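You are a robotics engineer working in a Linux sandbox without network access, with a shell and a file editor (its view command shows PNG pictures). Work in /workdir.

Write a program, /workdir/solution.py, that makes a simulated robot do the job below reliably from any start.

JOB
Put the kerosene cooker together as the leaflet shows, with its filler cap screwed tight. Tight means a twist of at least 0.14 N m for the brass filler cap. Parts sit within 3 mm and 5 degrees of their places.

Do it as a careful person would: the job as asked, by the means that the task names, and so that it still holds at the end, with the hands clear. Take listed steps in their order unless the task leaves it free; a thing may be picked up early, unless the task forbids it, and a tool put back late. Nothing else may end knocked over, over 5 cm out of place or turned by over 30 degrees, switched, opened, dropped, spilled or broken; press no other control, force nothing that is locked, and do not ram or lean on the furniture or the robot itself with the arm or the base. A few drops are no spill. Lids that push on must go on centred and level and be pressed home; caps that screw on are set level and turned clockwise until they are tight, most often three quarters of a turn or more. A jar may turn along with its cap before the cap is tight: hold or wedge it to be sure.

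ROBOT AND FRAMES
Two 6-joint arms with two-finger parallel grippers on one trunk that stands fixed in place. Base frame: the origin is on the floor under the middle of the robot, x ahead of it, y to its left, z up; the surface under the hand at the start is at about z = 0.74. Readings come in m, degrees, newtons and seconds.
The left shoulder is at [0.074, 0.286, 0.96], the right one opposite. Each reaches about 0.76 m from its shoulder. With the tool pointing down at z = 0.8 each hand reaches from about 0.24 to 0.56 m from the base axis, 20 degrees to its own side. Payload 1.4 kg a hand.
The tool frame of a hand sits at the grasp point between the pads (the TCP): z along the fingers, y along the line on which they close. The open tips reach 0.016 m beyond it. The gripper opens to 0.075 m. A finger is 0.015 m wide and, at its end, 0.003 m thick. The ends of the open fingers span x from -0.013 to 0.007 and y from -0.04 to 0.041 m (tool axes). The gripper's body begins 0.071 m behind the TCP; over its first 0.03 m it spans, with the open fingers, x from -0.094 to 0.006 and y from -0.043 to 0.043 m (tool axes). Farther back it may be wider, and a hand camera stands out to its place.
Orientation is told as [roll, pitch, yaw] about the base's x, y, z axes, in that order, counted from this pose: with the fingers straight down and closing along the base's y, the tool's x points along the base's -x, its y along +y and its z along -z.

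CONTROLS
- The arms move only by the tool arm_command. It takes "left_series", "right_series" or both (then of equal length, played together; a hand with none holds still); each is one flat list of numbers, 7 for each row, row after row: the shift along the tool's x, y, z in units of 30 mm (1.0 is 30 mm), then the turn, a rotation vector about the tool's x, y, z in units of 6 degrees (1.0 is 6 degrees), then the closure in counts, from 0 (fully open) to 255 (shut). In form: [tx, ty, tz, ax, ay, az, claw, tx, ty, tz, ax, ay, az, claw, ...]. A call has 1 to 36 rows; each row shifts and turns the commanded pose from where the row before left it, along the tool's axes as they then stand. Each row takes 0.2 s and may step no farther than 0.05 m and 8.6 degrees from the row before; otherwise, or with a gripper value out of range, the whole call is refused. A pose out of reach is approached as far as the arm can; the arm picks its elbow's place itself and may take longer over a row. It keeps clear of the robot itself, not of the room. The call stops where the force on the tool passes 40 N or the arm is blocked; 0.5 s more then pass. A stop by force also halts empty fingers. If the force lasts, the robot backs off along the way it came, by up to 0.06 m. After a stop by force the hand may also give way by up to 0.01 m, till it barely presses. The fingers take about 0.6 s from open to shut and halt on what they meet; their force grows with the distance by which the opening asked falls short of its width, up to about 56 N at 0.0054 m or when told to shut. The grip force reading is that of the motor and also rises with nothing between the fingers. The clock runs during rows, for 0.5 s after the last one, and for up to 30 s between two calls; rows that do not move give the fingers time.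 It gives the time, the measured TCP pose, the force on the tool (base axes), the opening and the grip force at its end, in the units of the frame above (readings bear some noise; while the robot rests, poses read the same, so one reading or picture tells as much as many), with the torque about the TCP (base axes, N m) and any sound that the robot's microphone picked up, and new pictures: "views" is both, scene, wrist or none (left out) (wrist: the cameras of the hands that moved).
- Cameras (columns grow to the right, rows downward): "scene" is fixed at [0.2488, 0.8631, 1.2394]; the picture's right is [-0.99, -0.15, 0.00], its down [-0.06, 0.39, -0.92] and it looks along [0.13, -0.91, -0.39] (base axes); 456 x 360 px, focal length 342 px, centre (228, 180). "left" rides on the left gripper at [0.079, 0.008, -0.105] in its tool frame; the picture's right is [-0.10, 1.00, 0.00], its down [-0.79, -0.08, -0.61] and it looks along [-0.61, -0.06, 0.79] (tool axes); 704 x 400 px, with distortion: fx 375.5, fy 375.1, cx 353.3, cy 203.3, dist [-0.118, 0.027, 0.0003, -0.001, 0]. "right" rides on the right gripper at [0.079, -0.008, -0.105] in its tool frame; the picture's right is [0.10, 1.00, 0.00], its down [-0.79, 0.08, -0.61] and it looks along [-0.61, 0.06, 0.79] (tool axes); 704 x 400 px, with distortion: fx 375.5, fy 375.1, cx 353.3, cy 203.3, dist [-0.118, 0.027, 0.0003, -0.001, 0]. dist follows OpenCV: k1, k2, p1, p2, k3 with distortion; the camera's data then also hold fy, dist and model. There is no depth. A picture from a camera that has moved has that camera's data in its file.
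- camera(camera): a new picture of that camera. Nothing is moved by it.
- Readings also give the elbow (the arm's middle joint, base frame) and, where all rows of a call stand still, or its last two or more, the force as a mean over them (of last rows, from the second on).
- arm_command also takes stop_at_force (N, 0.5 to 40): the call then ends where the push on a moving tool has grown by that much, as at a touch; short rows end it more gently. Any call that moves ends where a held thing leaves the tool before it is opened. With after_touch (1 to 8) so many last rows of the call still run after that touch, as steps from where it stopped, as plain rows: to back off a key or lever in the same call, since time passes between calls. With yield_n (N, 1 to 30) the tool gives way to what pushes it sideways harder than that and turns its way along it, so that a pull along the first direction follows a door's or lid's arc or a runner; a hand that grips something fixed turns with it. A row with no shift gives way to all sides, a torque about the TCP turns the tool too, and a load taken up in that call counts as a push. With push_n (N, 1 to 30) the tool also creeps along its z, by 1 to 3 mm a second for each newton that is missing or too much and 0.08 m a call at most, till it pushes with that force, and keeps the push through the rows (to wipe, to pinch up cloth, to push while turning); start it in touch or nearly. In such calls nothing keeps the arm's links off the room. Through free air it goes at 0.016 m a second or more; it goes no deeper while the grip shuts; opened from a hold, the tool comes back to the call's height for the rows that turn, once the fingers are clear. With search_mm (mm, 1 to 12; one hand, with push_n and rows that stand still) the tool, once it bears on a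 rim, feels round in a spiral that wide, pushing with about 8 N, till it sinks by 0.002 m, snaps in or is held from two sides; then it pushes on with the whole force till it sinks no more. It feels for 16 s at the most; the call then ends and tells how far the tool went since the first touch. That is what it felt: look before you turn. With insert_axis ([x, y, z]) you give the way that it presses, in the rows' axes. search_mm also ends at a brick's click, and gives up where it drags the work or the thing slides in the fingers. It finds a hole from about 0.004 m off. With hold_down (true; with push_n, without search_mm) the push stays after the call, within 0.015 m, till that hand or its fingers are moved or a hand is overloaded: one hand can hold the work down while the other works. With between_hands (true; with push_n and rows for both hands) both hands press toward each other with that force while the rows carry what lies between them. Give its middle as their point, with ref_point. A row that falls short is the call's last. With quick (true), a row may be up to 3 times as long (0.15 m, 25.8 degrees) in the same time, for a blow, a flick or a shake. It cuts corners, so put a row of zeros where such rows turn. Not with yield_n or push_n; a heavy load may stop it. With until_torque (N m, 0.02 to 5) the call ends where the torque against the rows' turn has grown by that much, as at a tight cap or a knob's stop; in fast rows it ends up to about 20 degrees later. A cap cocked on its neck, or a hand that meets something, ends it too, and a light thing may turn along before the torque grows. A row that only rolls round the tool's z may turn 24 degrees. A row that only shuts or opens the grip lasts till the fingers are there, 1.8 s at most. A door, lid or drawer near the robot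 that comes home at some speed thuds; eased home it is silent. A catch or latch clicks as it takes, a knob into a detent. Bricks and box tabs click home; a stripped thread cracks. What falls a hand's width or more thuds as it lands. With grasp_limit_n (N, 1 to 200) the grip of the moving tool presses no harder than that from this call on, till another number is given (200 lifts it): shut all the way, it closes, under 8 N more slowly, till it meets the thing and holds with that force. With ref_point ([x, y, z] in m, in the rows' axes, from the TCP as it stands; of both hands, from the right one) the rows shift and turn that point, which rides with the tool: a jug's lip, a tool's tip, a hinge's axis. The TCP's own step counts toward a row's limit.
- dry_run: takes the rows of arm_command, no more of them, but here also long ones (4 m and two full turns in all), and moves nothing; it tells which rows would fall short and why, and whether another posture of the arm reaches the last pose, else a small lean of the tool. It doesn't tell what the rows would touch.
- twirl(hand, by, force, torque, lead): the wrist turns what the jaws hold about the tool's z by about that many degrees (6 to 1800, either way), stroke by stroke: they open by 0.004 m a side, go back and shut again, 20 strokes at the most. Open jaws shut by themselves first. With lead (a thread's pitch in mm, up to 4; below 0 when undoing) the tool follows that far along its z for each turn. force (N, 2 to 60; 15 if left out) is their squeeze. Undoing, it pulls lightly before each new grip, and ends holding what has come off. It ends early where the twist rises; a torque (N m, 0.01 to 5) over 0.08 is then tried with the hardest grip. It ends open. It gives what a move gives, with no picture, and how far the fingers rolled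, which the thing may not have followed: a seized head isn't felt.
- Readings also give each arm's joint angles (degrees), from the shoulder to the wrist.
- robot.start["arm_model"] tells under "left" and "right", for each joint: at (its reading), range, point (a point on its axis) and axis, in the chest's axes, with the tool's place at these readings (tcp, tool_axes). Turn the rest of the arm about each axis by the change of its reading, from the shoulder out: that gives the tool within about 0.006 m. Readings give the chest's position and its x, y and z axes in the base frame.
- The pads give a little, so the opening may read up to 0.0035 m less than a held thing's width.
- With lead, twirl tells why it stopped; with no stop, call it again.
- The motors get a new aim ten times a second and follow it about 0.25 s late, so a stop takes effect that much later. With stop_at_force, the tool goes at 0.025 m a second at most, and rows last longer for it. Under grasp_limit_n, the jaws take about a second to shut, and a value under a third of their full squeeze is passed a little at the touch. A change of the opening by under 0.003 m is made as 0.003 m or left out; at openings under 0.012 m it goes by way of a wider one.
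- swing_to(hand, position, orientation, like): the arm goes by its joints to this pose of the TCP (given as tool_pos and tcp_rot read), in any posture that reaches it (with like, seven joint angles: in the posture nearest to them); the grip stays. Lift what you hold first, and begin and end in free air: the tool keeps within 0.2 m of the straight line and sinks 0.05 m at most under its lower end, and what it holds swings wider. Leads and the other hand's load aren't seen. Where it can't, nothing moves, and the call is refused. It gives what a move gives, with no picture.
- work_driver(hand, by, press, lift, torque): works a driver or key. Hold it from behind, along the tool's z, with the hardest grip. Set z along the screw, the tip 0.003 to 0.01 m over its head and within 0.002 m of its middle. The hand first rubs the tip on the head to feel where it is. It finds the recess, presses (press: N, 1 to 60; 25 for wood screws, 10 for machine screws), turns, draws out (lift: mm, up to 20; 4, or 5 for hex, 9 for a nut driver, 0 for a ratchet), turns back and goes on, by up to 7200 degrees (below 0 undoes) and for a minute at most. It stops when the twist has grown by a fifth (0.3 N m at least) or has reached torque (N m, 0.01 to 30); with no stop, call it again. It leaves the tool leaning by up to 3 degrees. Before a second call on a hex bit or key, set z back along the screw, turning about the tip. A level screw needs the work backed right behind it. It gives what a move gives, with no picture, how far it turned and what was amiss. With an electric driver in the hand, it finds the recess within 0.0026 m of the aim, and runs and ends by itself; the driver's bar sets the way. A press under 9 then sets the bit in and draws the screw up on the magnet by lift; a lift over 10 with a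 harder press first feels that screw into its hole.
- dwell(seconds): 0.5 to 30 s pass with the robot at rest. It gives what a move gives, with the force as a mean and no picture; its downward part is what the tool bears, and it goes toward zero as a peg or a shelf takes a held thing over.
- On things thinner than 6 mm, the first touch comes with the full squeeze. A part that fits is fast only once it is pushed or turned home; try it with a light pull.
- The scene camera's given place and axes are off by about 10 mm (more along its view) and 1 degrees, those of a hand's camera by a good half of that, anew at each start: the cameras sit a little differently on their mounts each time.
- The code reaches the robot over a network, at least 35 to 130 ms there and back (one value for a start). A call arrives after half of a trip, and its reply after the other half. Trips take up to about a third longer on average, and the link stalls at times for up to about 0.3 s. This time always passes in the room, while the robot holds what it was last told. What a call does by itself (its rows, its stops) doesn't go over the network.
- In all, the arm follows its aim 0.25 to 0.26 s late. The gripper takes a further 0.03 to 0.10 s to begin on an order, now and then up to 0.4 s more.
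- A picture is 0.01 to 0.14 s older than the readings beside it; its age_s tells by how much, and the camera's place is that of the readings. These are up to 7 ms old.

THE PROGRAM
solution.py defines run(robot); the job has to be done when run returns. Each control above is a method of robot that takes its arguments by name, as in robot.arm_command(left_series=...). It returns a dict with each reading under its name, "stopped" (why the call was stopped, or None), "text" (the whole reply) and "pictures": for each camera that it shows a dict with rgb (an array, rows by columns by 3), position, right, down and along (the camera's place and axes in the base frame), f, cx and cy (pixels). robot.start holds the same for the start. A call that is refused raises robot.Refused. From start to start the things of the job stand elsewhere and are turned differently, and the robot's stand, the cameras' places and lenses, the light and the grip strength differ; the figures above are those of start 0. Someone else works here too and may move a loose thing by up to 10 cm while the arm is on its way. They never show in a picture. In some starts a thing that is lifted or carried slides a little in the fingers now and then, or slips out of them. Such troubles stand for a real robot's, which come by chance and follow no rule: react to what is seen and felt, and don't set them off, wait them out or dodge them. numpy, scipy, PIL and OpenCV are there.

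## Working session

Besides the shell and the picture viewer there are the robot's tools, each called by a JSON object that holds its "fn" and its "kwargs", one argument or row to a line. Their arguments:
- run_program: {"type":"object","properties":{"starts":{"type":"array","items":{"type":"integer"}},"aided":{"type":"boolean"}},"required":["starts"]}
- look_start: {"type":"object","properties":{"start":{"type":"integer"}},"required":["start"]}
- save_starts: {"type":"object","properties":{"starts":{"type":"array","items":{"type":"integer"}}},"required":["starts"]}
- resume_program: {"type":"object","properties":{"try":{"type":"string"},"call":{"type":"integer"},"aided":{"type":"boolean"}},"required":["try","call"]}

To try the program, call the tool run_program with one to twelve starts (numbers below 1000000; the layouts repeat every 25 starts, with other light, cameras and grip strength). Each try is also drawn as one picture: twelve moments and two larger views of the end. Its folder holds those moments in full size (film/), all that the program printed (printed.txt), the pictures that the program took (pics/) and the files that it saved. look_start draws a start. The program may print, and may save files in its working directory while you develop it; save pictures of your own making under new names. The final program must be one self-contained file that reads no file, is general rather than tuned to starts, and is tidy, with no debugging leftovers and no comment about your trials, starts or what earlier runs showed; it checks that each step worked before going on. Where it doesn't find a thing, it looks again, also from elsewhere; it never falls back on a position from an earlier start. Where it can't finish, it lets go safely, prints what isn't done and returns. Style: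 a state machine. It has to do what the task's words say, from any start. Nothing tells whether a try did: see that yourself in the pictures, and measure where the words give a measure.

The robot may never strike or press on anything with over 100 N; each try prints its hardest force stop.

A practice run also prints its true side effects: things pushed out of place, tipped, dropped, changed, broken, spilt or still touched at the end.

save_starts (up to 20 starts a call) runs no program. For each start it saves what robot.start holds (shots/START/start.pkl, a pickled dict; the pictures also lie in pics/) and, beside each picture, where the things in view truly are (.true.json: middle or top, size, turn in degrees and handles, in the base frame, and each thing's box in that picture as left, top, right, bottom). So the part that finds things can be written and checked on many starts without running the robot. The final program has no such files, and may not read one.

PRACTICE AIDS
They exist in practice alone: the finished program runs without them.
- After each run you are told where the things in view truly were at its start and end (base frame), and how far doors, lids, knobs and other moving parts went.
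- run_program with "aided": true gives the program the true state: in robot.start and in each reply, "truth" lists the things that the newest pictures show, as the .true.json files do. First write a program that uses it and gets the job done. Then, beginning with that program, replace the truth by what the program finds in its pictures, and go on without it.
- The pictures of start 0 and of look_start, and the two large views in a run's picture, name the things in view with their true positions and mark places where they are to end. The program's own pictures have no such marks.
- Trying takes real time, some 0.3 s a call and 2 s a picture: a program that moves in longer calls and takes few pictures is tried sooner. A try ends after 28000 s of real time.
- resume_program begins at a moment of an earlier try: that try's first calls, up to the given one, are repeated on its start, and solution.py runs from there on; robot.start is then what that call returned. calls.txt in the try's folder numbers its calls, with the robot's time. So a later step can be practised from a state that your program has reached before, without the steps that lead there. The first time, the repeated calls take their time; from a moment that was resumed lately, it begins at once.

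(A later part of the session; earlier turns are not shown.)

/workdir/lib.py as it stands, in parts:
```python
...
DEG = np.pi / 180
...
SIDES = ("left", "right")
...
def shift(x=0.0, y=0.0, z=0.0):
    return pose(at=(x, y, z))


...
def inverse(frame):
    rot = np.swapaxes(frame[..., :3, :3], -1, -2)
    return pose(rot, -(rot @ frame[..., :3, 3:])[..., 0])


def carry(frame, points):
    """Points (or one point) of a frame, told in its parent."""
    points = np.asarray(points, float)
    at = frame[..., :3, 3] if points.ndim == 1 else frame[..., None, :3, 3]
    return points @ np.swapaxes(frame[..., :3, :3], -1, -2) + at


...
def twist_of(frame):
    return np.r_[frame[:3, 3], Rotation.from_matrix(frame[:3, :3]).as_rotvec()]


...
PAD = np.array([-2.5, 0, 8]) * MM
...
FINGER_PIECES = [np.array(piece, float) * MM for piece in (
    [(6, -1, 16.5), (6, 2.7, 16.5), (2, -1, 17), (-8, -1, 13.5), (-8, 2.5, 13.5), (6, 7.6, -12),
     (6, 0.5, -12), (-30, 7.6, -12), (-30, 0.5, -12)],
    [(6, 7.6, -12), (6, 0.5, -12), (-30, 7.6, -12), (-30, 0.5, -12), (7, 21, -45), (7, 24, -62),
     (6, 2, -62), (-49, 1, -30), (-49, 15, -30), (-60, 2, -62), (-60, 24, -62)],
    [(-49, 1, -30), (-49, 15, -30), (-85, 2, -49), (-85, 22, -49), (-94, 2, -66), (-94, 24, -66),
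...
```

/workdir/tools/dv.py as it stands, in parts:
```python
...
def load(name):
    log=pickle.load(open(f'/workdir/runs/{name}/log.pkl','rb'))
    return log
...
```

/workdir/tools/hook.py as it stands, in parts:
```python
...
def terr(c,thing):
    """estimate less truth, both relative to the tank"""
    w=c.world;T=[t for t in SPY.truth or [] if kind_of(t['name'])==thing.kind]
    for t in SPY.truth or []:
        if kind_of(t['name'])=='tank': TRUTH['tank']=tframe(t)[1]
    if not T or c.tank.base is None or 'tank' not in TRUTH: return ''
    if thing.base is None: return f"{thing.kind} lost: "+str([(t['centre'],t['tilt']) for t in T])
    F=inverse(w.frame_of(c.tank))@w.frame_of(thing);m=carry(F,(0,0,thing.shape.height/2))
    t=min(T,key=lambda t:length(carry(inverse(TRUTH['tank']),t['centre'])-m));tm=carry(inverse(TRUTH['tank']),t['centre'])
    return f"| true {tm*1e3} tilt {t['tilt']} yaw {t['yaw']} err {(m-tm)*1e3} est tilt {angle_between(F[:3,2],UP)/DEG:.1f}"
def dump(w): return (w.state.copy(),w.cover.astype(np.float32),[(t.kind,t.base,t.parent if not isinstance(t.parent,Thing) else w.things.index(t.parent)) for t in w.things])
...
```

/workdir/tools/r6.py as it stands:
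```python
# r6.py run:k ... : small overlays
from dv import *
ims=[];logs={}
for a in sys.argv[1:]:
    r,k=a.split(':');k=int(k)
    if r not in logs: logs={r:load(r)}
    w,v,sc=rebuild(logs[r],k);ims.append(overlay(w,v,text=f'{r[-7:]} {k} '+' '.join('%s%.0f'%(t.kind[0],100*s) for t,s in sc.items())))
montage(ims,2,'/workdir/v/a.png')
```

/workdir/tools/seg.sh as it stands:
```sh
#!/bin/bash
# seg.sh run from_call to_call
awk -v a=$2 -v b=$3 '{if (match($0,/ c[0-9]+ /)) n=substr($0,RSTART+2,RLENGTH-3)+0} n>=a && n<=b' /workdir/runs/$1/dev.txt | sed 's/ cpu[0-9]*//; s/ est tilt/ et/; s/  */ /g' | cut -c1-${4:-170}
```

{"fn": "run_program", "kwargs": {
  "starts": [18,3,4,7,11,5],
  "aided": true
}}

```text
start 18: the program ran to its end; ended at 4907 s after 1907 calls; force stops 0; side effects: none; picture: runs/023_start18/film.png
truly, at the start (base frame, m): teal kerosene tank middle [0.497, 0.073, 0.787], turned -90.0 degrees; wick burner middle [0.31, 0.085, 0.791], turned 86.0 degrees; capped inner sleeve middle [0.432, 0.363, 0.791], turned 169.0 degrees; pierced outer sleeve middle [0.574, 0.416, 0.789], turned -17.0 degrees; red heat jacket middle [0.54, 0.258, 0.797], turned -90.0 degrees; cooker leg middle [0.355, -0.274, 0.827], turned -90.0 degrees; cooker leg middle [0.425, -0.273, 0.827], turned -90.0 degrees; cooker leg middle [0.495, -0.272, 0.827], turned -90.0 degrees; cooker leg middle [0.565, -0.272, 0.827], turned -90.0 degrees; black pan support middle [0.6, -0.138, 0.765], turned 118.0 degrees; brass filler cap middle [0.275, -0.115, 0.755], turned 25.0 degrees; cream work board middle [0.457, 0.072, 0.754], turned -90.0 degrees
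truly, at the end (base frame, m): teal kerosene tank middle [0.496, 0.073, 0.787], turned -90.0 degrees; wick burner middle [0.497, 0.073, 0.846], turned 99.0 degrees; capped inner sleeve middle [0.496, 0.073, 0.89], turned 136.0 degrees; pierced outer sleeve middle [0.496, 0.073, 0.888], turned -53.0 degrees; red heat jacket middle [0.497, 0.074, 0.896], turned -121.0 degrees; cooker leg middle [0.552, 0.129, 0.882], turned -56.0 degrees; cooker leg middle [0.551, 0.019, 0.882], turned -57.0 degrees; cooker leg middle [0.443, 0.016, 0.883], turned 56.0 degrees; cooker leg middle [0.443, 0.128, 0.882], turned -56.0 degrees; black pan support middle [0.474, 0.011, 0.882], turned 146.0 degrees; brass filler cap middle [0.42, 0.073, 0.822], turned 122.0 degrees
Not done: support; the support is not to be found.
c1907 p601 t4907 cpu1149 ['c854:leg does not go home', 'c1142:leg does not show over i', 'c1216:leg does not show over i', 'c1282:leg does not show over i', 'c1347:leg does not show over i', 'BH1542', 'STOP1547', 'c1547:support slipped out of t', 'c1598:support is not to be fou', 'c1648:support is not to be fou', 'c1702:support is not to be fou', 'BH1733', 'BH1736', 'c1753:support is not to be fou', 'c1804:support is not to be fou', 'BH1809', 'c1855:support is not to be fou', 'c1906:support is not to be fou']

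start 3: the program ran to its end; ended at 2178 s after 902 calls; force stops 0; side effects: none; picture: runs/023_start3/film.png
truly, at the start (base frame, m): teal kerosene tank middle [0.384, -0.12, 0.787], turned 7.0 degrees; wick burner middle [0.392, 0.377, 0.791], turned -64.0 degrees; capped inner sleeve middle [0.507, 0.373, 0.791], turned 98.0 degrees; pierced outer sleeve middle [0.594, 0.397, 0.789], turned -83.0 degrees; red heat jacket middle [0.557, 0.262, 0.797], turned 168.0 degrees; cooker leg middle [0.345, -0.275, 0.827], turned -90.0 degrees; cooker leg middle [0.415, -0.275, 0.827], turned -90.0 degrees; cooker leg middle [0.485, -0.275, 0.827], turned -90.0 degrees; cooker leg middle [0.555, -0.275, 0.827], turned -90.0 degrees; black pan support middle [0.612, -0.174, 0.765], turned 91.0 degrees; brass filler cap middle [0.32, 0.099, 0.762], turned 66.0 degrees; cream work board middle [0.45, 0.07, 0.754], turned -90.0 degrees
truly, at the end (base frame, m): teal kerosene tank middle [0.383, -0.12, 0.787], turned 6.0 degrees; wick burner middle [0.383, -0.119, 0.846], turned -138.0 degrees; capped inner sleeve middle [0.383, -0.119, 0.89], turned 26.0 degrees; pierced outer sleeve middle [0.382, -0.119, 0.888], turned -152.0 degrees; red heat jacket middle [0.383, -0.118, 0.896], turned 131.0 degrees; cooker leg middle [0.322, -0.071, 0.882], turned -39.0 degrees; cooker leg middle [0.334, -0.18, 0.882], turned -72.0 degrees; cooker leg middle [0.443, -0.17, 0.882], turned -73.0 degrees; cooker leg middle [0.431, -0.06, 0.882], turned -51.0 degrees; black pan support middle [0.381, -0.12, 0.954], turned 95.0 degrees; brass filler cap middle [0.392, -0.196, 0.822], turned 23.0 degrees
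Not done: leg; not all parts sit in their places.
c902 p261 t2178 cpu280 ['STOP224', 'c630:leg does not go home']

start 4: the program ran to its end; ended at 1684 s after 675 calls; force stops 0; side effects: none; picture: runs/023_start4/film.png
truly, at the start (base frame, m): teal kerosene tank middle [0.443, 0.087, 0.787], turned -91.0 degrees; wick burner middle [0.389, 0.275, 0.791], turned -111.0 degrees; capped inner sleeve middle [0.288, 0.475, 0.791], turned -108.0 degrees; pierced outer sleeve middle [0.479, 0.421, 0.789], turned -168.0 degrees; red heat jacket middle [0.528, 0.291, 0.797], turned -88.0 degrees; cooker leg middle [0.291, -0.255, 0.827], turned -91.0 degrees; cooker leg middle [0.361, -0.256, 0.827], turned -91.0 degrees; cooker leg middle [0.431, -0.258, 0.827], turned -91.0 degrees; cooker leg middle [0.501, -0.259, 0.827], turned -91.0 degrees; black pan support middle [0.495, -0.11, 0.765], turned 86.0 degrees; brass filler cap middle [0.24, -0.306, 0.762], turned 67.0 degrees; cream work board middle [0.403, 0.088, 0.754], turned -91.0 degrees
truly, at the end (base frame, m): teal kerosene tank middle [0.443, 0.088, 0.787], turned -92.0 degrees; wick burner middle [0.442, 0.088, 0.846], turned -140.0 degrees; capped inner sleeve middle [0.441, 0.088, 0.89], turned 160.0 degrees; pierced outer sleeve middle [0.442, 0.089, 0.888], turned 157.0 degrees; red heat jacket middle [0.442, 0.088, 0.896], turned -132.0 degrees; cooker leg middle [0.5, 0.141, 0.882], turned -59.0 degrees; cooker leg middle [0.495, 0.031, 0.882], turned -59.0 degrees; cooker leg middle [0.385, 0.036, 0.882], turned -59.0 degrees; cooker leg middle [0.39, 0.146, 0.882], turned -36.0 degrees; black pan support middle [0.443, 0.088, 0.954], turned 87.0 degrees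; brass filler cap middle [0.367, 0.091, 0.822], turned -157.0 degrees
The cooker is assembled, its cap tight.
c675 p193 t1684 cpu194 ['c298:outer sleeve is not wher', 'BH638']

start 7: the program ran to its end; ended at 1662 s after 669 calls; force stops 0; side effects: none; picture: runs/023_start7/film.png
truly, at the start (base frame, m): teal kerosene tank middle [0.49, 0.117, 0.787], turned -90.0 degrees; wick burner middle [0.322, 0.318, 0.791], turned 82.0 degrees; capped inner sleeve middle [0.286, 0.427, 0.791], turned -16.0 degrees; pierced outer sleeve middle [0.571, 0.434, 0.789], turned -172.0 degrees; red heat jacket middle [0.568, 0.303, 0.797], turned 114.0 degrees; cooker leg middle [0.348, -0.229, 0.827], turned -90.0 degrees; cooker leg middle [0.418, -0.228, 0.827], turned -90.0 degrees; cooker leg middle [0.488, -0.228, 0.827], turned -90.0 degrees; cooker leg middle [0.558, -0.227, 0.827], turned -90.0 degrees; black pan support middle [0.625, -0.079, 0.765], turned 12.0 degrees; brass filler cap middle [0.401, -0.183, 0.762], turned 123.0 degrees; cream work board middle [0.45, 0.117, 0.754], turned -90.0 degrees
truly, at the end (base frame, m): teal kerosene tank middle [0.489, 0.118, 0.787], turned -90.0 degrees; wick burner middle [0.489, 0.118, 0.846], turned 39.0 degrees; capped inner sleeve middle [0.488, 0.118, 0.89], turned -89.0 degrees; pierced outer sleeve middle [0.488, 0.118, 0.888], turned 143.0 degrees; red heat jacket middle [0.488, 0.118, 0.896], turned 98.0 degrees; cooker leg middle [0.544, 0.172, 0.882], turned -57.0 degrees; cooker leg middle [0.433, 0.173, 0.882], turned -57.0 degrees; cooker leg middle [0.543, 0.062, 0.882], turned -79.0 degrees; cooker leg middle [0.433, 0.063, 0.882], turned -45.0 degrees; black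 pan support middle [0.487, 0.118, 0.955], turned -1.0 degrees; brass filler cap middle [0.413, 0.118, 0.822], turned 158.0 degrees
The cooker is assembled, its cap tight.
c669 p186 t1662 cpu195 ['BH628']

start 11: the program ran to its end; ended at 1506 s after 599 calls; force stops 0; side effects: none; picture: runs/023_start11/film.png
truly, at the start (base frame, m): teal kerosene tank middle [0.442, -0.088, 0.787], turned -91.0 degrees; wick burner middle [0.261, 0.016, 0.791], turned 42.0 degrees; capped inner sleeve middle [0.331, 0.278, 0.791], turned 92.0 degrees; pierced outer sleeve middle [0.534, 0.255, 0.789], turned 135.0 degrees; red heat jacket middle [0.476, 0.109, 0.797], turned -69.0 degrees; cooker leg middle [0.294, -0.431, 0.827], turned -91.0 degrees; cooker leg middle [0.364, -0.432, 0.827], turned -91.0 degrees; cooker leg middle [0.434, -0.433, 0.827], turned -91.0 degrees; cooker leg middle [0.504, -0.433, 0.827], turned -91.0 degrees; black pan support middle [0.528, -0.324, 0.765], turned 92.0 degrees; brass filler cap middle [0.231, -0.503, 0.762], turned -2.0 degrees; cream work board middle [0.402, -0.087, 0.754], turned -91.0 degrees
truly, at the end (base frame, m): teal kerosene tank middle [0.441, -0.087, 0.787], turned -91.0 degrees; wick burner middle [0.441, -0.087, 0.846], turned 6.0 degrees; red heat jacket middle [0.441, -0.088, 0.896], turned -58.0 degrees; cooker leg middle [0.496, -0.142, 0.882], turned -45.0 degrees; cooker leg middle [0.386, -0.142, 0.882], turned -57.0 degrees; cooker leg middle [0.386, -0.032, 0.882], turned -34.0 degrees; cooker leg middle [0.496, -0.033, 0.882], turned -46.0 degrees; black pan support middle [0.44, -0.087, 0.954], turned 90.0 degrees; brass filler cap middle [0.365, -0.086, 0.822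], turned 106.0 degrees
The cooker is assembled, its cap tight.
c599 p168 t1506 cpu216 ['STOP247', 'c247:inner sleeve slipped out', 'BH566']

start 5: the program ran to its end; ended at 1546 s after 616 calls; force stops 0; side effects: none; picture: runs/023_start5/film.png
truly, at the start (base frame, m): teal kerosene tank middle [0.438, 0.018, 0.787], turned -90.0 degrees; wick burner middle [0.353, 0.24, 0.791], turned -16.0 degrees; capped inner sleeve middle [0.401, 0.389, 0.791], turned 103.0 degrees; pierced outer sleeve middle [0.494, 0.335, 0.789], turned 13.0 degrees; red heat jacket middle [0.484, 0.203, 0.797], turned -90.0 degrees; cooker leg middle [0.29, -0.325, 0.827], turned -90.0 degrees; cooker leg middle [0.36, -0.326, 0.827], turned -90.0 degrees; cooker leg middle [0.43, -0.326, 0.827], turned -90.0 degrees; cooker leg middle [0.5, -0.327, 0.827], turned -90.0 degrees; black pan support middle [0.492, -0.213, 0.765], turned 72.0 degrees; brass filler cap middle [0.329, -0.138, 0.762], turned -19.0 degrees; cream work board middle [0.398, 0.019, 0.754], turned -90.0 degrees
truly, at the end (base frame, m): teal kerosene tank middle [0.438, 0.018, 0.787], turned -91.0 degrees; wick burner middle [0.439, 0.018, 0.846], turned -36.0 degrees; capped inner sleeve middle [0.438, 0.019, 0.89], turned 10.0 degrees; pierced outer sleeve middle [0.439, 0.019, 0.888], turned -31.0 degrees; red heat jacket middle [0.438, 0.018, 0.896], turned -113.0 degrees; cooker leg middle [0.383, -0.036, 0.882], turned -57.0 degrees; cooker leg middle [0.494, 0.073, 0.882], turned -46.0 degrees; cooker leg middle [0.493, -0.037, 0.882], turned -57.0 degrees; cooker leg middle [0.384, 0.074, 0.882], turned -46.0 degrees; black pan support middle [0.439, 0.019, 0.954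], turned 90.0 degrees; brass filler cap middle [0.362, 0.019, 0.822], turned -6.0 degrees
The cooker is assembled, its cap tight.
c616 p179 t1546 cpu193 ['STOP270', 'SND270', 'c270:inner sleeve slipped out', 'BH576']
```

```bash
cd /workdir; tools/seg.sh 023_start18 1500 1600 200 | head -70
```

```text
 p474 c1500 l w0.0 t39 b56 b49 o15 j31 l40 l12 LEG40 l56 off 1.8 19.9 0.2 | true [ 56. -54. 151.] tilt 1 yaw 52.0 err [ 0.7 -0.6 -0.6] et 0.2
 p475 c1504 r w11.6 t49 b68 b44 i49 o46 j24 l4 LEG23 l46 s49 off 0.6 19.5 0.2 | true [ 54. -54. 150.] tilt 1 yaw 52.0 err [ 1.1 -0.6 0. ] et 0.2
 p476 c1505 l w0.0 t37 b55 b55 o18 j30 l39 l13 LEG39 l58 off 1.0 19.6 0.5 | true [ 54. -54. 150.] tilt 1 yaw 52.0 err [ 0.8 -0.6 0. ] et 0.5
 p477 c1508 l w0.0 t36 b57 c42 b52 j51 l23 LEG40 l49 s22 off 2.3 19.9 0.7 | true [ 54. -54. 150.] tilt 1 yaw 52.0 err [-0.3 -1.1 0.4] et 0.7
 p478 c1512 r w11.6 t51 b69 b38 i50 o48 j22 l-5 LEG32 l49 s51 off 0.6 17.6 0.1 | true [ 55. -54. 148.] tilt 0 yaw 52.0 err [ 0.5 -0.8 0.1] et 0.1
 p479 c1513 l w0.0 t38 b57 c46 b52 j52 l25 LEG40 l56 s22 off 0.5 17.1 0.1 | true [ 55. -54. 148.] tilt 0 yaw 52.0 err [ 0.4 -0.7 -0.4] et 0.1
lower [leg] c1513 t3684 right q[ 58.8 45. 64.4 66.5 131.6 -91.2]
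 p480 c1517 r w11.6 t54 b69 b46 i52 o44 j20 LEG31 l53 s53 off 0.5 -0.5 0.4 | true [ 55. -54. 130.] tilt 0 yaw 52.0 err [ 0.2 -0.9 -0. ] et 0.4
 p481 c1518 l w0.0 t39 b56 c40 b53 j50 l24 LEG37 l54 s25 off 0.4 -0.8 0.4 | true [ 55. -54. 130.] tilt 0 yaw 52.0 err [ 0.2 -0.9 -0.3] et 0.4
release [leg] c1518 t3696 right q[ 58.8 45.5 67.5 62.7 131.8 -91.7]
check [leg] c1521 t3705 right q[ 59. 45.1 57.7 73.4 131.9 -91.5]
 p482 c1522 r w28.6 t56 b68 b25 i51 o49 j27 l7 l62 l51 s45 LEG45 off 0.1 -0.6 0.2 | true [ 55. -54. 130.] tilt 0 yaw 52.0 err [ 0. -0.9 -0.1] et 0.2
 p483 c1523 l w0.0 t37 b55 c44 b48 j55 l23 LEG29 l50 s26 off 0.1 -0.6 0.2 | true [ 55. -54. 130.] tilt 0 yaw 52.0 err [ 0. -0.9 -0.1] et 0.2
approach [support] c1523 t3705 right q[ 58.8 44.9 57.9 73.1 131.8 -91.8]
 p484 c1529 r w42.4 b69 SUP54 | true [211. 104. 13.] tilt 0 yaw 118.0 err [ 1. 0.8 -1. ] et 0.1
 p485 c1533 r w42.4 b70 SUP48 | true [211. 104. 13.] tilt 0 yaw 118.0 err [ 0.5 0.6 -0.9] et 0.1
pick [support] c1536 t3745 right q[ 14.9 43.6 102.7 -9.5 109.9 23.6]
 p486 c1537 r w42.4 b61 SUP37 | true [211. 104. 13.] tilt 0 yaw 118.0 err [ 0.5 0.5 -0.9] et 0.1
 p487 c1541 r w28.6 b64 SUP35 | true [212. 101. 41.] tilt 0 yaw 119.0 err [-0.1 2.6 -0.7] et 0.5
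carry_over [support] c1541 t3753 right q[ 14.9 39.2 102.6 -5.3 110.2 23.6]
 BEHIND 1542 right aim [18. 25.5 64.3 27.8 99.7 16.4] at [ 17.4 23.7 69.4 26.2 100.3 16.3] tcp [ 597.1 -156.1 1079.7] F [0.0, -0.4, -2.7] clock: 3756.7 left_tool_pos: [0.2736, 0.4369, 0.9945] left_tcp
 p488 c1545 r w28.4 b-1 j37 l8 o58 l13 SUP42 off 9.3 63.1 6.4 | true [ 3. 8. 267.] tilt 7 yaw 178.0 err [-1.2 0.7 -1. ] et 6.4
 STOP 1547 stopped in row 13 (right hand): the held thing left the tool; the commanded pose is now the measured one
 TROUBLE the support slipped out of the fingers
recover [support] c1547 t3770 right q[30.6 39.9 54. 37.1 75.6 -8.6]
seek [support] c1547 t3770 right q[30.6 39.9 54. 37.1 75.6 -8.6] support
 p489 c1551 l w0.0 t37 b67 c42 b49 j29 l18 l7 l3 support lost: [([0.481, 0.076, 0.943], 18)]
 p490 c1554 l w0.0 t44 b55 c51 b39 i13 o42 j36 l8 l25 l6 support lost: [([0.481, 0.076, 0.943], 18)]
 p491 c1557 l w0.0 t13 b64 b3 i4 o13 j-1 l6 l18 l-5 support lost: [([0.481, 0.076, 0.943], 18)]
 p492 c1560 l w0.0 t35 b68 b4 i23 o21 j2 l24 l9 l-2 support lost: [([0.481, 0.076, 0.943], 18)]
 p493 c1564 l w0.0 t3 b41 c16 b25 i15 o25 j17 l1 l-0 l-1 l0 support lost: [([0.482, 0.075, 0.943], 16)]
 p494 c1567 l w0.0 t26 b51 c28 b29 i21 o28 j29 l2 l-2 l4 support lost: [([0.482, 0.075, 0.943], 16)]
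 p495 c1570 l w0.0 t32 b55 c8 b22 i13 o28 j16 l9 l-1 l-2 support lost: [([0.482, 0.075, 0.943], 16)]
 p496 c1573 l w0.0 t27 b61 c15 b6 i16 o32 j19 l1 l2 l-2 support lost: [([0.482, 0.075, 0.943], 16)]
 p497 c1576 l w0.0 t36 b49 c3 b32 i18 o24 j7 l15 l1 support lost: [([0.482, 0.075, 0.943], 16)]
 p498 c1580 l w0.0 t34 b61 c56 b48 i21 o40 j25 l-2 l18 support lost: [([0.482, 0.079, 0.943], 18)]
 p499 c1583 l w0.0 t25 b59 c51 b21 i22 o32 j12 l1 l-1 l3 support lost: [([0.482, 0.079, 0.943], 18)]
 p500 c1586 l w0.0 t34 b61 c48 b26 i36 o33 j13 l-9 l1 support lost: [([0.482, 0.079, 0.943], 18)]
 p501 c1589 l w0.0 t34 b57 c47 b34 i35 o35 j14 l2 l-9 l2 support lost: [([0.482, 0.079, 0.943], 18)]
 p502 c1592 l w0.0 t25 b60 c47 b37 i8 o24 j11 l4 l18 l8 support lost: [([0.482, 0.079, 0.943], 18)]
 p503 c1595 l w0.0 t23 b69 c23 b18 i4 o18 j10 l6 l9 l7 support lost: [([0.482, 0.079, 0.943], 18)]
 p504 c1598 l w0.0 t22 b60 c56 b15 i35 o34 j14 l-2 l-1 l-3 l5 support lost: [([0.482, 0.079, 0.943], 18)]
 TROUBLE the support is not to be found
recover [support] c1598 t3937 right q[-33.7 -8.2 107.2 65.9 87.4 -8.6]
seek [support] c1598 t3937 right q[-33.7 -8.2 107.2 65.9 87.4 -8.6] support
```

View /workdir/runs/023_start18/film.png

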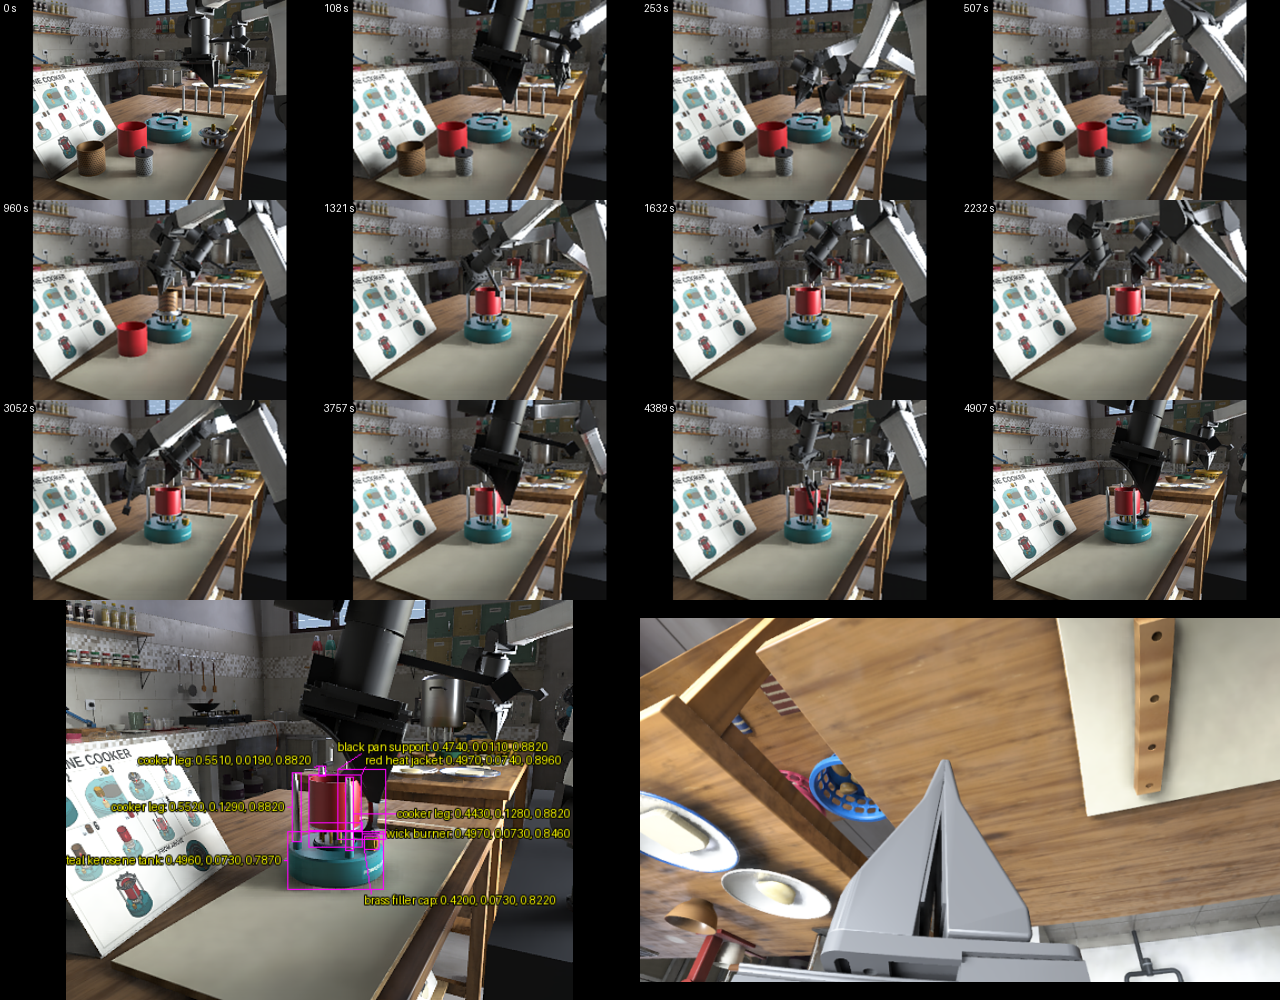

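```bash
cd /workdir && grep -H -B3 "slipped out" runs/0{18,19,20,21,23}_*/dev.txt | grep -v "^--" | sed 's/runs\///; s/.dev.txt//; s/ cpu[0-9]*//; s/ q\[.*\]//; s/ est tilt/ et/; s/  */ /g' | cut -c1-190; sed -n 1536,1548p runs/023_start18/calls.txt
```

```text
018_start3- p59 c292 l w13.2 b79 i43 o53 j56 BUR51 | true [ 71.4 491. 68. ] tilt 0 yaw -65.0 err [-6. 1.3 0.9] et 0.3
018_start3-carry_over [burner] c292 t752 left
018_start3- STOP 293 stopped in row 6 (left hand): the held thing left the tool; the commanded pose is now the measured one
018_start3: TROUBLE the burner slipped out of the fingers
021_start18- p134 c479 l w11.9 b71 l43 l34 l35 LEG52 | true [ 346. -142. 99.] tilt 1 yaw -90.0 err [-0.8 0.2 0.7] et 0.4
021_start18-carry_over [leg] c479 t1178 left
021_start18- STOP 480 stopped in row 8 (left hand): the held thing left the tool; the commanded pose is now the measured one
021_start18: TROUBLE the leg slipped out of the fingers
023_start11- p59 c245 l w12.7 t34 b48 c25 b22 o51 j57 l23 l17 l22 l8 INN58 | true [-363.1 -112.4 70. ] tilt 0 yaw 92.0 err [-1.9 0.7 0.1] et 0.2
023_start11-carry_over [inner sleeve] c245 t664 left
023_start11- STOP 247 stopped in row 6 (left hand): the held thing left the tool; the commanded pose is now the measured one
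023_start11: TROUBLE the inner sleeve slipped out of the fingers
023_start18- BEHIND 1542 right aim [18. 25.5 64.3 27.8 99.7 16.4] at [ 17.4 23.7 69.4 26.2 100.3 16.3] tcp [ 597.1 -156.1 1079.7] F [0.0, -0.4, -2.7] clock: 3756.7 left_tool_pos: [0.2736, 0.
023_start18- p488 c1545 r w28.4 b-1 j37 l8 o58 l13 SUP42 off 9.3 63.1 6.4 | true [ 3. 8. 267.] tilt 7 yaw 178.0 err [-1.2 0.7 -1. ] et 6.4
023_start18- STOP 1547 stopped in row 13 (right hand): the held thing left the tool; the commanded pose is now the measured one
023_start18: TROUBLE the support slipped out of the fingers
023_start5-carry_over [inner sleeve] c268 t694 left
023_start5- STOP 270 stopped in row 1 (left hand): the held thing left the tool; the commanded pose is now the measured one
023_start5- SOUND 270 ['heard: thud']
023_start5: TROUBLE the inner sleeve slipped out of the fingers
1536 3744.8 s arm_command
1537 3744.8 s camera
1538 3746.9 s arm_command
1539 3748.4 s arm_command
1540 3752.6 s arm_command
1541 3752.7 s camera
1542 3756.7 s arm_command
1543 3759.6 s arm_command
1544 3760.3 s arm_command
1545 3760.4 s camera
1546 3765.9 s arm_command
1547 3769.5 s arm_command
1548 3774.8 s arm_commandgrep: runs/019_*/dev.txt: No such file or directory
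```

```bash
cd /workdir/tools && export OMP_NUM_THREADS=1 && python3 r6.py 023_start18:487 023_start18:488 023_start18:489 023_start18:498
```

```text
(no output)
```

View /workdir/v/a.png

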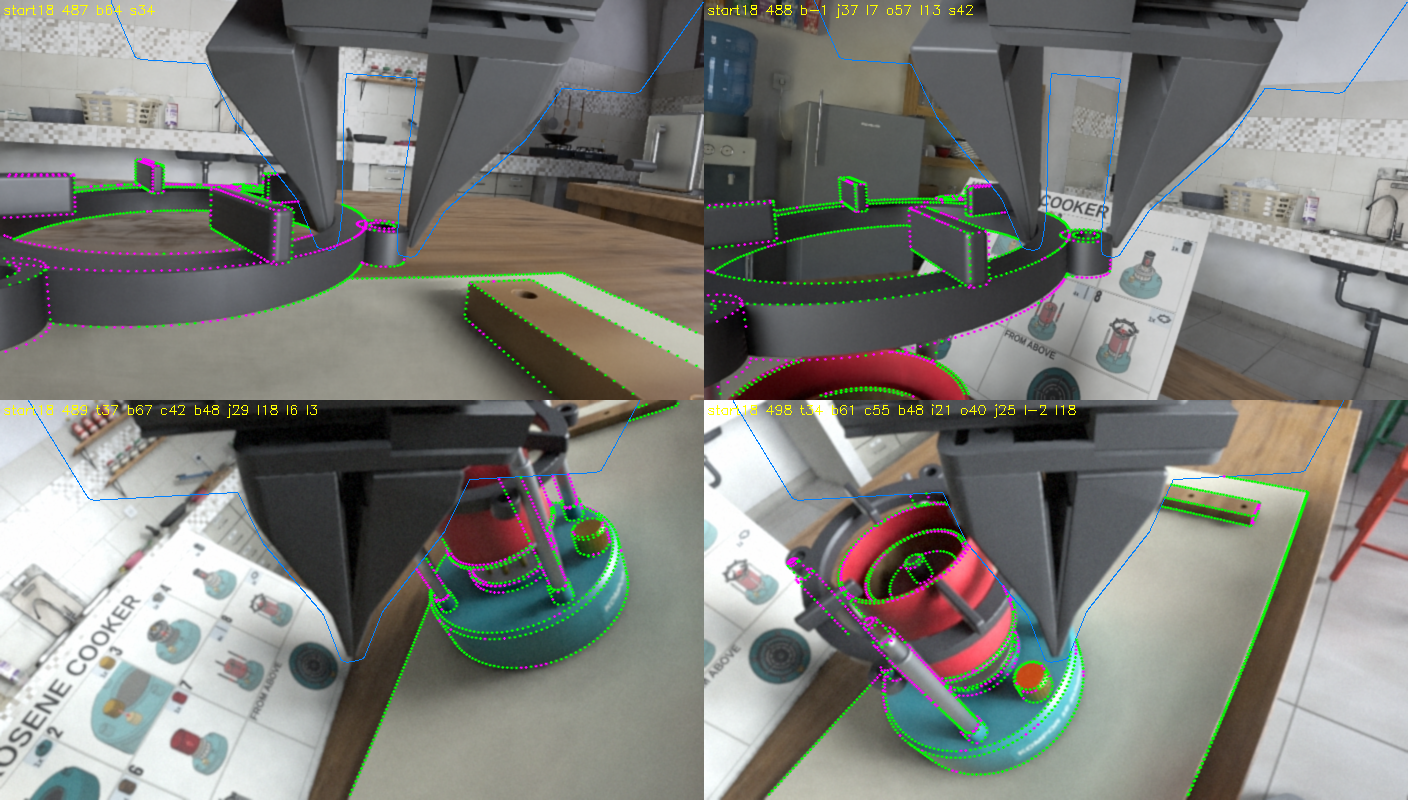

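```bash
cd /workdir/tools && cat > s2.py <<'EOF'
# in-hand course of one kind of part
from dv import *
np.set_printoptions(precision=1)
kind=sys.argv[1]
for name in sys.argv[2:]:
    log=load(name);out=[];first=None
    for k,p in enumerate(log['pics']):
        now=[(b,par) for kd,b,par in p['pre'][2] if par in SIDES and kd==kind]
        if now:
            b,side=now[0];G=inverse(b)
            if first is None: first=b;out.append(f"{side} pitch {np.arccos(-G[2,2])/DEG:.0f} w{p['width'][side]*1e3:.1f}")
            t=twist_of(shift(*-PAD)@b@inverse(first)@shift(*PAD))
            tips=carry(G,FINGER_PIECES[0][:5])[:,2].min()
            out.append(f"[{tips*1e3:.1f}|{t[3]/DEG:.0f},{t[4]/DEG:.0f},{t[5]/DEG:.0f}]")
        elif first is not None: first=None;out.append('\n    ')
    print(name[4:],*out)
EOF
export OMP_NUM_THREADS=1; python3 s2.py support 020_start17 021_start{0,1,2,10,14} 023_start{18,3,4,7,11,5}
```

```text
start17 right pitch 36 w28.6 [4.2|0,0,0] [4.5|0,-0,-0] [4.6|0,-0,-0] [4.4|0,-0,-0] [4.6|0,-0,0] [4.4|0,-0,0] [4.5|0,1,0] [4.3|0,1,0] [4.4|0,0,0] [4.1|0,0,0] [4.5|0,0,0] [4.3|0,0,0] [4.4|0,0,0] [4.4|0,0,0] [4.3|0,7,0] [4.2|0,7,0] [4.2|1,6,0] [3.9|1,6,0] [4.1|1,7,0] [4.0|1,7,0] [4.0|1,7,0] [4.1|1,7,0] [4.1|1,7,0] [4.1|1,7,0] [3.8|1,7,0] [3.8|0,6,0] 
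    
start0 right pitch 20 w28.7 [3.6|0,0,0] [3.5|0,0,-0] [3.4|-0,0,-0] [3.3|-0,-0,-0] [3.4|-0,0,-0] [3.2|-0,-0,-0] [3.4|-0,0,-0] [3.2|-0,-0,-0] [3.3|-0,-0,-0] 
    
start1 right pitch 36 w28.6 [4.0|0,0,0] [4.2|0,-0,0] [3.9|0,-0,0] [3.9|0,0,0] [3.8|0,0,0] [4.1|0,-0,0] [4.1|0,-0,0] [4.1|0,-0,0] [4.1|0,-0,0] [4.0|0,-1,0] 
    
start2 right pitch 28 w28.4 [4.7|0,0,0] [4.8|0,-0,0] [4.7|-0,-0,0] [4.8|-0,-0,0] [4.8|-0,-1,0] [4.4|-0,-1,0] [4.7|-0,-1,0] [4.5|-0,-1,0] [4.6|-0,-1,0] [4.6|-0,-1,0] [4.7|0,-1,0] [4.3|0,-1,0] [4.9|0,-1,-0] [4.5|0,-1,-0] [4.7|0,-1,0] [4.3|0,-1,0] [4.6|0,-1,0] 
    
start10 left pitch 44 w28.6 [4.5|0,0,0] [4.7|-0,0,0] [4.5|0,0,-0] [4.5|0,0,-0] [4.5|0,0,-0] [4.8|0,-0,-0] [4.7|0,-0,-0] [4.7|0,-0,-0] [4.7|0,-0,-0] [4.6|0,-0,-0] 
    
start14 right pitch 36 w28.5 [4.6|0,0,0] [5.6|0,-0,0] [5.6|0,-0,0] [5.5|0,-0,0] [5.5|0,-0,0] [5.4|0,-0,0] [5.5|0,-1,0] [5.3|-0,-1,0] [5.4|0,-1,0] 
    
start18 right pitch 44 w28.6 [3.7|0,0,0] [4.1|0,-0,0] 
    
start3 right pitch 20 w28.6 [4.6|0,0,0] [5.1|0,-0,0] [6.8|-3,0,1] [6.5|-3,0,1] [6.6|-3,0,1] [6.6|-3,0,1] [6.4|-3,0,1] [6.3|-3,0,1] 
    
start4 left pitch 28 w28.6 [2.6|0,0,0] [2.8|-0,-0,-0] [2.9|-0,-0,0] [2.8|0,-0,0] [2.7|0,-0,-0] [2.7|0,-0,-0] [2.4|0,-0,-0] [2.4|0,-0,-0] 
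    
start7 right pitch 52 w28.6 [5.9|0,0,0] [6.1|1,0,0] [6.5|1,-0,0] [6.4|1,-0,0] [6.4|1,-0,0] [6.3|1,0,0] [6.1|1,0,0] [6.2|1,0,0] [6.1|1,0,0] [6.2|1,0,0] 
    
start11 right pitch 20 w28.6 [2.1|0,0,0] [2.4|0,0,0] [4.1|-2,0,1] [3.9|-2,0,1] [3.9|-2,0,1] [3.7|-2,0,1] [3.8|-2,-0,1] 
    
start5 right pitch 28 w28.6 [2.8|0,0,0] [2.9|0,-0,0] [3.1|0,-0,0] [3.0|0,-0,0] [2.9|-0,-0,0] [3.1|-0,-0,0] [3.0|-0,-0,0] [3.0|-0,-0,0] [2.9|-0,-0,-0] [2.9|-0,-0,-0] 
    
```

```bash
cd /workdir && grep -n "^[a-z]" runs/023_start18/dev.txt | sed 's/ cpu[0-9]*//; s/ q\[.*\]//' | awk -F: '{print $2}' | grep "leg" | grep -v "release\|pick" | tr '\n' ';' | cut -c1-2500; echo; tools/seg.sh 023_start18 700 860 150 | cut -c1-150 | awk 'NR<=50'
```

```text
approach [leg] c493 t1207 left;carry_over [leg] c516 t1272 left;align [leg] c526 t1299 left;lower [leg] c531 t1310 left;check [leg] c539 t1330 left;approach [leg] c541 t1330 left;carry_over [leg] c564 t1385 right;align [leg] c581 t1428 right;lower [leg] c628 t1542 right;align [leg] c640 t1570 right;lower [leg] c691 t1695 right;align [leg] c714 t1748 right;lower [leg] c765 t1866 right;align [leg] c791 t1925 right;lower [leg] c845 t2054 right;recover [leg] c854 t2073 right;carry_over [leg] c855 t2078 right;align [leg] c870 t2115 right;lower [leg] c921 t2232 right;align [leg] c933 t2258 right;lower [leg] c987 t2390 right;align [leg] c1011 t2446 right;lower [leg] c1062 t2569 right;align [leg] c1086 t2622 right;recover [leg] c1142 t2756 right;carry_over [leg] c1143 t2762 right;align [leg] c1162 t2812 right;recover [leg] c1216 t2944 right;carry_over [leg] c1216 t2944 right;align [leg] c1232 t2985 right;recover [leg] c1282 t3118 right;carry_over [leg] c1282 t3118 right;align [leg] c1298 t3158 right;recover [leg] c1347 t3269 right;put_aside [leg] c1347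 t3269 right;seek [leg] c1356 t3298 right leg;approach [leg] c1368 t3329 right;carry_over [leg] c1387 t3375 right;align [leg] c1404 t3423 right;lower [leg] c1409 t3434 right;check [leg] c1417 t3454 right;approach [leg] c1419 t3454 right;carry_over [leg] c1433 t3490 right;align [leg] c1444 t3518 right;lower [leg] c1448 t3527 right;check [leg] c1456 t3548 right;approach [leg] c1458 t3548 right;carry_over [leg] c1476 t3596 right;align [leg] c1485 t3618 right;lower [leg] c1513 t3684 right;check [leg] c1521 t3705 right;

 p210 c700 l w0.0 t36 b56 b55 i19 o35 j35 l39 LEG-1 l19 s31 off 15.6 -13.5 3.1 | true [ 82. 6. 128.] tilt 8 yaw -60.0 err [-19.8 39.8 -11.1] et 3.1
 p211 c702 r w11.9 t52 b82 i36 o49 j52 l30 LEG47 off 3.8 18.5 1.1 | true [ 76. 15. 158.] tilt 6 yaw -60.0 err [-21.9 42.3 -9. ] et 1.1
 p212 c703 l w0.0 t38 b56 b57 i26 o30 j37 l38 l23 s30 LEG4 off 3.8 18.5 1.1 | true [ 76. 15. 158.] tilt 6 yaw -60.0 err [-21.9 42.3 -9. ] et 1.1
 p213 c707 l w0.0 t56 b73 b47 j56 LEG15 s31 off 4.3 18.9 1.2 | true [ 75. 15. 159.] tilt 6 yaw -60.0 err [-21.3 42.5 -9.7] et 1.2
 p214 c711 l w0.0 t43 b57 i36 o38 j37 l13 l19 s32 l31 LEG8 off 4.4 19.2 1.2 | true [ 75. 15. 159.] tilt 5 yaw -60.0 err [-21.6 42.5 -9.4] et 1.2
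 p215 c714 l w0.0 t42 b73 b38 i38 o30 j38 l43 LEG7 off 4.5 19.4 1.2 | true [ 75. 15. 159.] tilt 5 yaw -60.0 err [-21.7 42.5 -9.1] et 1.2
align [leg] c714 t1748 right q[33.9 32. 71.8 34.1 90.4 3.5]
 p216 c718 r w11.9 t49 b83 b51 i35 o53 j54 l23 LEG48 off 3.3 15.9 1.2 | true [ 76. 12. 156.] tilt 7 yaw -60.0 err [-20.4 41.3 -9.6] et 1.2
 p217 c719 l w0.0 t39 b75 b44 i38 o34 j40 l44 LEG10 off 3.3 15.9 1.2 | true [ 76. 12. 157.] tilt 7 yaw -60.0 err [-20.4 41.3 -10.6] et 1.2
 p218 c721 r w11.9 t49 b82 i37 o48 j56 l30 LEG47 off 0.8 18.9 0.3 | true [ 76. 14. 159.] tilt 6 yaw -60.0 err [-20.8 41.9 -9.6] et 0.3
 p219 c722 l w0.0 t39 b74 b40 i40 o36 j42 l45 LEG5 off 0.8 18.9 0.3 | true [ 76. 14. 159.] tilt 6 yaw -60.0 err [-20.8 41.9 -9.6] et 0.3
 p220 c727 l w0.0 t41 b72 c70 b53 j45 LEG1 off 1.0 19.0 0.2 | true [ 76. 14. 159.] tilt 6 yaw -60.0 err [-20.2 41.9 -9.5] et 0.2
 p221 c732 l w0.0 t28 b51 b47 j37 l38 LEG1 l18 s33 off 1.1 19.3 0.2 | true [ 76. 15. 159.] tilt 6 yaw -60.0 err [-20.2 41. -9.2] et 0.2
 p222 c735 l w0.0 t37 b66 c43 b35 i9 o42 j40 l45 l21 s32 LEG3 off 1.2 19.2 0.2 | true [ 77. 15. 159.] tilt 6 yaw -60.0 err [-21.1 41. -9.3] et 0.2
 p223 c739 r w11.9 t39 b82 i35 o53 j50 l26 LEG43 off 1.6 16.4 0.6 | true [ 77. 14. 156.] tilt 6 yaw -60.0 err [-20.9 41.1 -9.1] et 0.6
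 p224 c740 l w0.0 t37 b64 c43 b33 i5 o43 j43 l43 l26 s30 LEG3 off 1.6 16.4 0.6 | true [ 77. 14. 156.] tilt 6 yaw -60.0 err [-20.9 41.1 -9.1] et 0.6
 p225 c744 r w11.9 t52 b81 i34 o51 j51 l29 LEG43 off 0.6 15.8 0.4 | true [ 77. 14. 155.] tilt 5 yaw -60.0 err [-21.6 41.3 -8.7] et 0.4
 p226 c745 l w0.0 t36 b66 c46 b39 i13 o45 j44 l44 l24 s32 LEG4 off 0.6 15.8 0.4 | true [ 77. 14. 155.] tilt 5 yaw -60.0 err [-21.6 41.3 -8.7] et 0.4
 p227 c749 l w0.0 t42 i21 o36 j46 l41 s32 LEG15 off 1.2 15.8 0.4 | true [ 76. 13. 156.] tilt 5 yaw -60.0 err [-20.7 41.4 -9.7] et 0.4
 p228 c753 l w0.0 t39 b52 b46 o31 j45 l10 LEG9 l24 s36 l37 off 1.2 15.9 0.4 | true [ 76. 13. 156.] tilt 5 yaw -60.0 err [-20.8 41.4 -9.6] et 0.4
 p229 c756 l w0.0 t36 b66 c38 b40 i18 o36 j37 l38 s36 LEG4 off 1.3 15.9 0.4 | true [ 76. 13. 156.] tilt 5 yaw -60.0 err [-20.9 41.2 -9.6] et 0.4
 p230 c759 r w11.9 t48 b80 i35 o50 j50 l23 LEG46 off 1.0 18.4 0.1 | true [ 75. 13. 158.] tilt 5 yaw -60.0 err [-20.9 41.7 -9.1] et 0.1
 p231 c760 l w0.0 t36 b65 c45 b39 i16 o34 j38 l36 LEG-2 s33 off 1.0 18.4 0.1 | true [ 75. 13. 158.] tilt 5 yaw -60.0 err [-20.9 41.7 -9.1] et 0.1
 p232 c764 r w11.9 t44 b81 i33 o52 j51 l26 LEG44 off 0.5 17.8 0.1 | true [ 76. 14. 157.] tilt 5 yaw -60.0 err [-20.6 41.3 -8.7] et 0.1
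 p233 c765 l w0.0 t34 b70 c43 b36 i14 o36 j40 l40 LEG-1 s33 off 0.5 17.8 0.1 | true [ 76. 14. 157.] tilt 5 yaw -60.0 err [-20.6 41.2 -8.7] et 0.1
lower [leg] c765 t1866 right q[33.7 31.1 73.9 32.5 90.5 3.5]
 p234 c769 r w11.9 t41 b77 b57 o46 j54 l31 LEG44 s72 off 15.9 -13.3 3.0 | true [ 82. 4. 128.] tilt 8 yaw -60.0 err [-20.3 41.1 -10.9] et 3.0
 p235 c770 l w0.0 t35 b69 c41 b36 i18 o38 j36 l37 LEG4 s29 off 15.9 -13.3 3.0 | true [ 82. 4. 128.] tilt 8 yaw -60.0 err [-20.3 41.1 -10.9] et 3.0
 p236 c773 r w11.9 t42 b76 b58 o51 j55 l28 LEG45 s71 off 16.7 -13.4 3.1 | true [ 83. 3. 128.] tilt 8 yaw -60.0 err [-20.7 41.6 -11.1] et 3.1
 p237 c774 l w0.0 t36 b69 c43 b39 i16 o40 j39 l36 LEG5 s30 off 16.7 -13.4 3.1 | true [ 83. 3. 128.] tilt 8 yaw -60.0 err [-20.7 41.6 -11.1] et 3.1
 p238 c776 r w11.9 t40 b80 i37 o54 j49 l26 LEG44 off 1.4 18.3 0.5 | true [ 75. 15. 158.] tilt 5 yaw -60.0 err [-20.6 42. -9.2] et 0.5
 p239 c777 l w0.0 t37 b67 c47 b38 i18 o41 j39 l34 s33 LEG3 off 1.4 18.3 0.5 | true [ 75. 15. 158.] tilt 5 yaw -60.0 err [-20.6 42. -9.2] et 0.5
 p240 c782 l w0.0 t41 b74 c73 b50 j54 l3 LEG-2 off 0.8 18.1 0.6 | true [ 75. 15. 158.] tilt 5 yaw -60.0 err [-20.6 41.5 -9.4] et 0.6
 p241 c788 l w0.0 t32 b54 b50 j38 l39 l22 l38 s34 LEG4 off 0.7 18.3 0.6 | true [ 76. 15. 158.] tilt 5 yaw -60.0 err [-21.5 41.4 -9.2] et 0.6
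 p242 c791 l w0.0 t24 b58 b56 j38 l34 l17 s31 LEG9 off 0.7 18.4 0.6 | true [ 76. 15. 158.] tilt 5 yaw -60.0 err [-21.4 41.4 -9.1] et 0.6
align [leg] c791 t1925 right q[33.6 31.3 73.4 32.8 90.1 3.6]
 p243 c795 r w11.9 t40 b83 i33 o52 j53 l27 LEG44 off 0.5 16.5 0.6 | true [ 76. 14. 156.] tilt 5 yaw -60.0 err [-21.2 41.5 -9. ] et 0.6
 p244 c796 l w0.0 t28 b54 b60 j48 l37 l14 s30 LEG10 off 0.5 16.5 0.6 | true [ 76. 14. 156.] tilt 5 yaw -60.0 err [-21.2 41.5 -9. ] et 0.6
 p245 c800 r w11.9 t42 b81 i36 o50 j55 l17 LEG42 off 2.3 19.8 0.3 | true [ 75. 14. 159.] tilt 4 yaw -60.0 err [-21. 42.7 -8.7] et 0.3
 p246 c801 l w0.0 t29 b59 j49 l38 LEG4 l13 s30 off 2.3 19.8 0.3 | true [ 75. 14. 159.] tilt 4 yaw -60.0 err [-21. 42.7 -8.7] et 0.3
 p247 c806 l w0.0 t42 b52 c60 b57 i29 o38 j53 LEG-4 s35 off 2.0 19.5 0.3 | true [ 75. 14. 159.] tilt 4 yaw -60.0 err [-20.7 42.5 -9. ] et 0.3
 p248 c810 l w0.0 t34 b54 b38 i14 o38 j39 l40 LEG-2 l22 s30 off 2.0 19.5 0.3 | true [ 75. 14. 159.] tilt 4 yaw -60.0 err [-20.7 42.5 -9. ] et 0.3
 p249 c813 l w0.0 t26 b55 b7 o2 j36 l36 l-7 LEG1 l26 s31 off 2.1 19.4 0.3 | true [ 75. 14. 159.] tilt 4 yaw -60.0 err [-20.8 42.6 -9.1] et 0.3
 p250 c817 r w11.9 t50 b82 i36 o48 j50 l31 LEG40 off 2.0 19.1 0.4 | true [ 78. 14. 158.] tilt 4 yaw -60.0 err [-22. 42.5 -8.4] et 0.4
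 p251 c818 l w0.0 t33 b55 b45 o12 j34 l40 l-7 LEG5 l27 s31 off 2.0 19.1 0.4 | true [ 78. 14. 158.] tilt 4 yaw -60.0 err [-22. 42.5 -8.4] et 0.4
 p252 c822 r w11.9 t51 b79 i31 o53 j51 l32 LEG43 off 0.4 18.8 0.3 | true [ 76. 13. 158.] tilt 4 yaw -60.0 err [-21.4 42.4 -8.7] et 0.3
 p253 c823 l w0.0 t35 b53 b54 o9 j33 l40 l0 LEG4 l26 s32 off 0.4 18.8 0.3 | true [ 76. 13. 158.] tilt 4 yaw -60.0 err [-21.4 42.4 -8.7] et 0.3
 p254 c827 l w0.0 t40 b62 c52 b53 i35 o41 j46 LEG11 s37 off 0.8 18.3 0.3 | true [ 76. 13. 158.] tilt 4 yaw -60.0 err [-21.6 42.1 -9.2] et 0.3
 p255 c832 l w0.0 t38 b52 b51 j37 l42 l14 s31 LEG2 off 0.7 18.2 0.4 | true [ 76. 13. 158.] tilt 4 yaw -60.0 err [-21.3 42.1 -9.3] et 0.4
 p256 c835 l w0.0 t38 b60 c45 b39 i20 o33 j40 l43 LEG-3 s30 off 0.6 18.3 0.3 | true [ 76. 13. 158.] tilt 4 yaw -60.0 err [-21.3 42.3 -9.2] et 0.3
```

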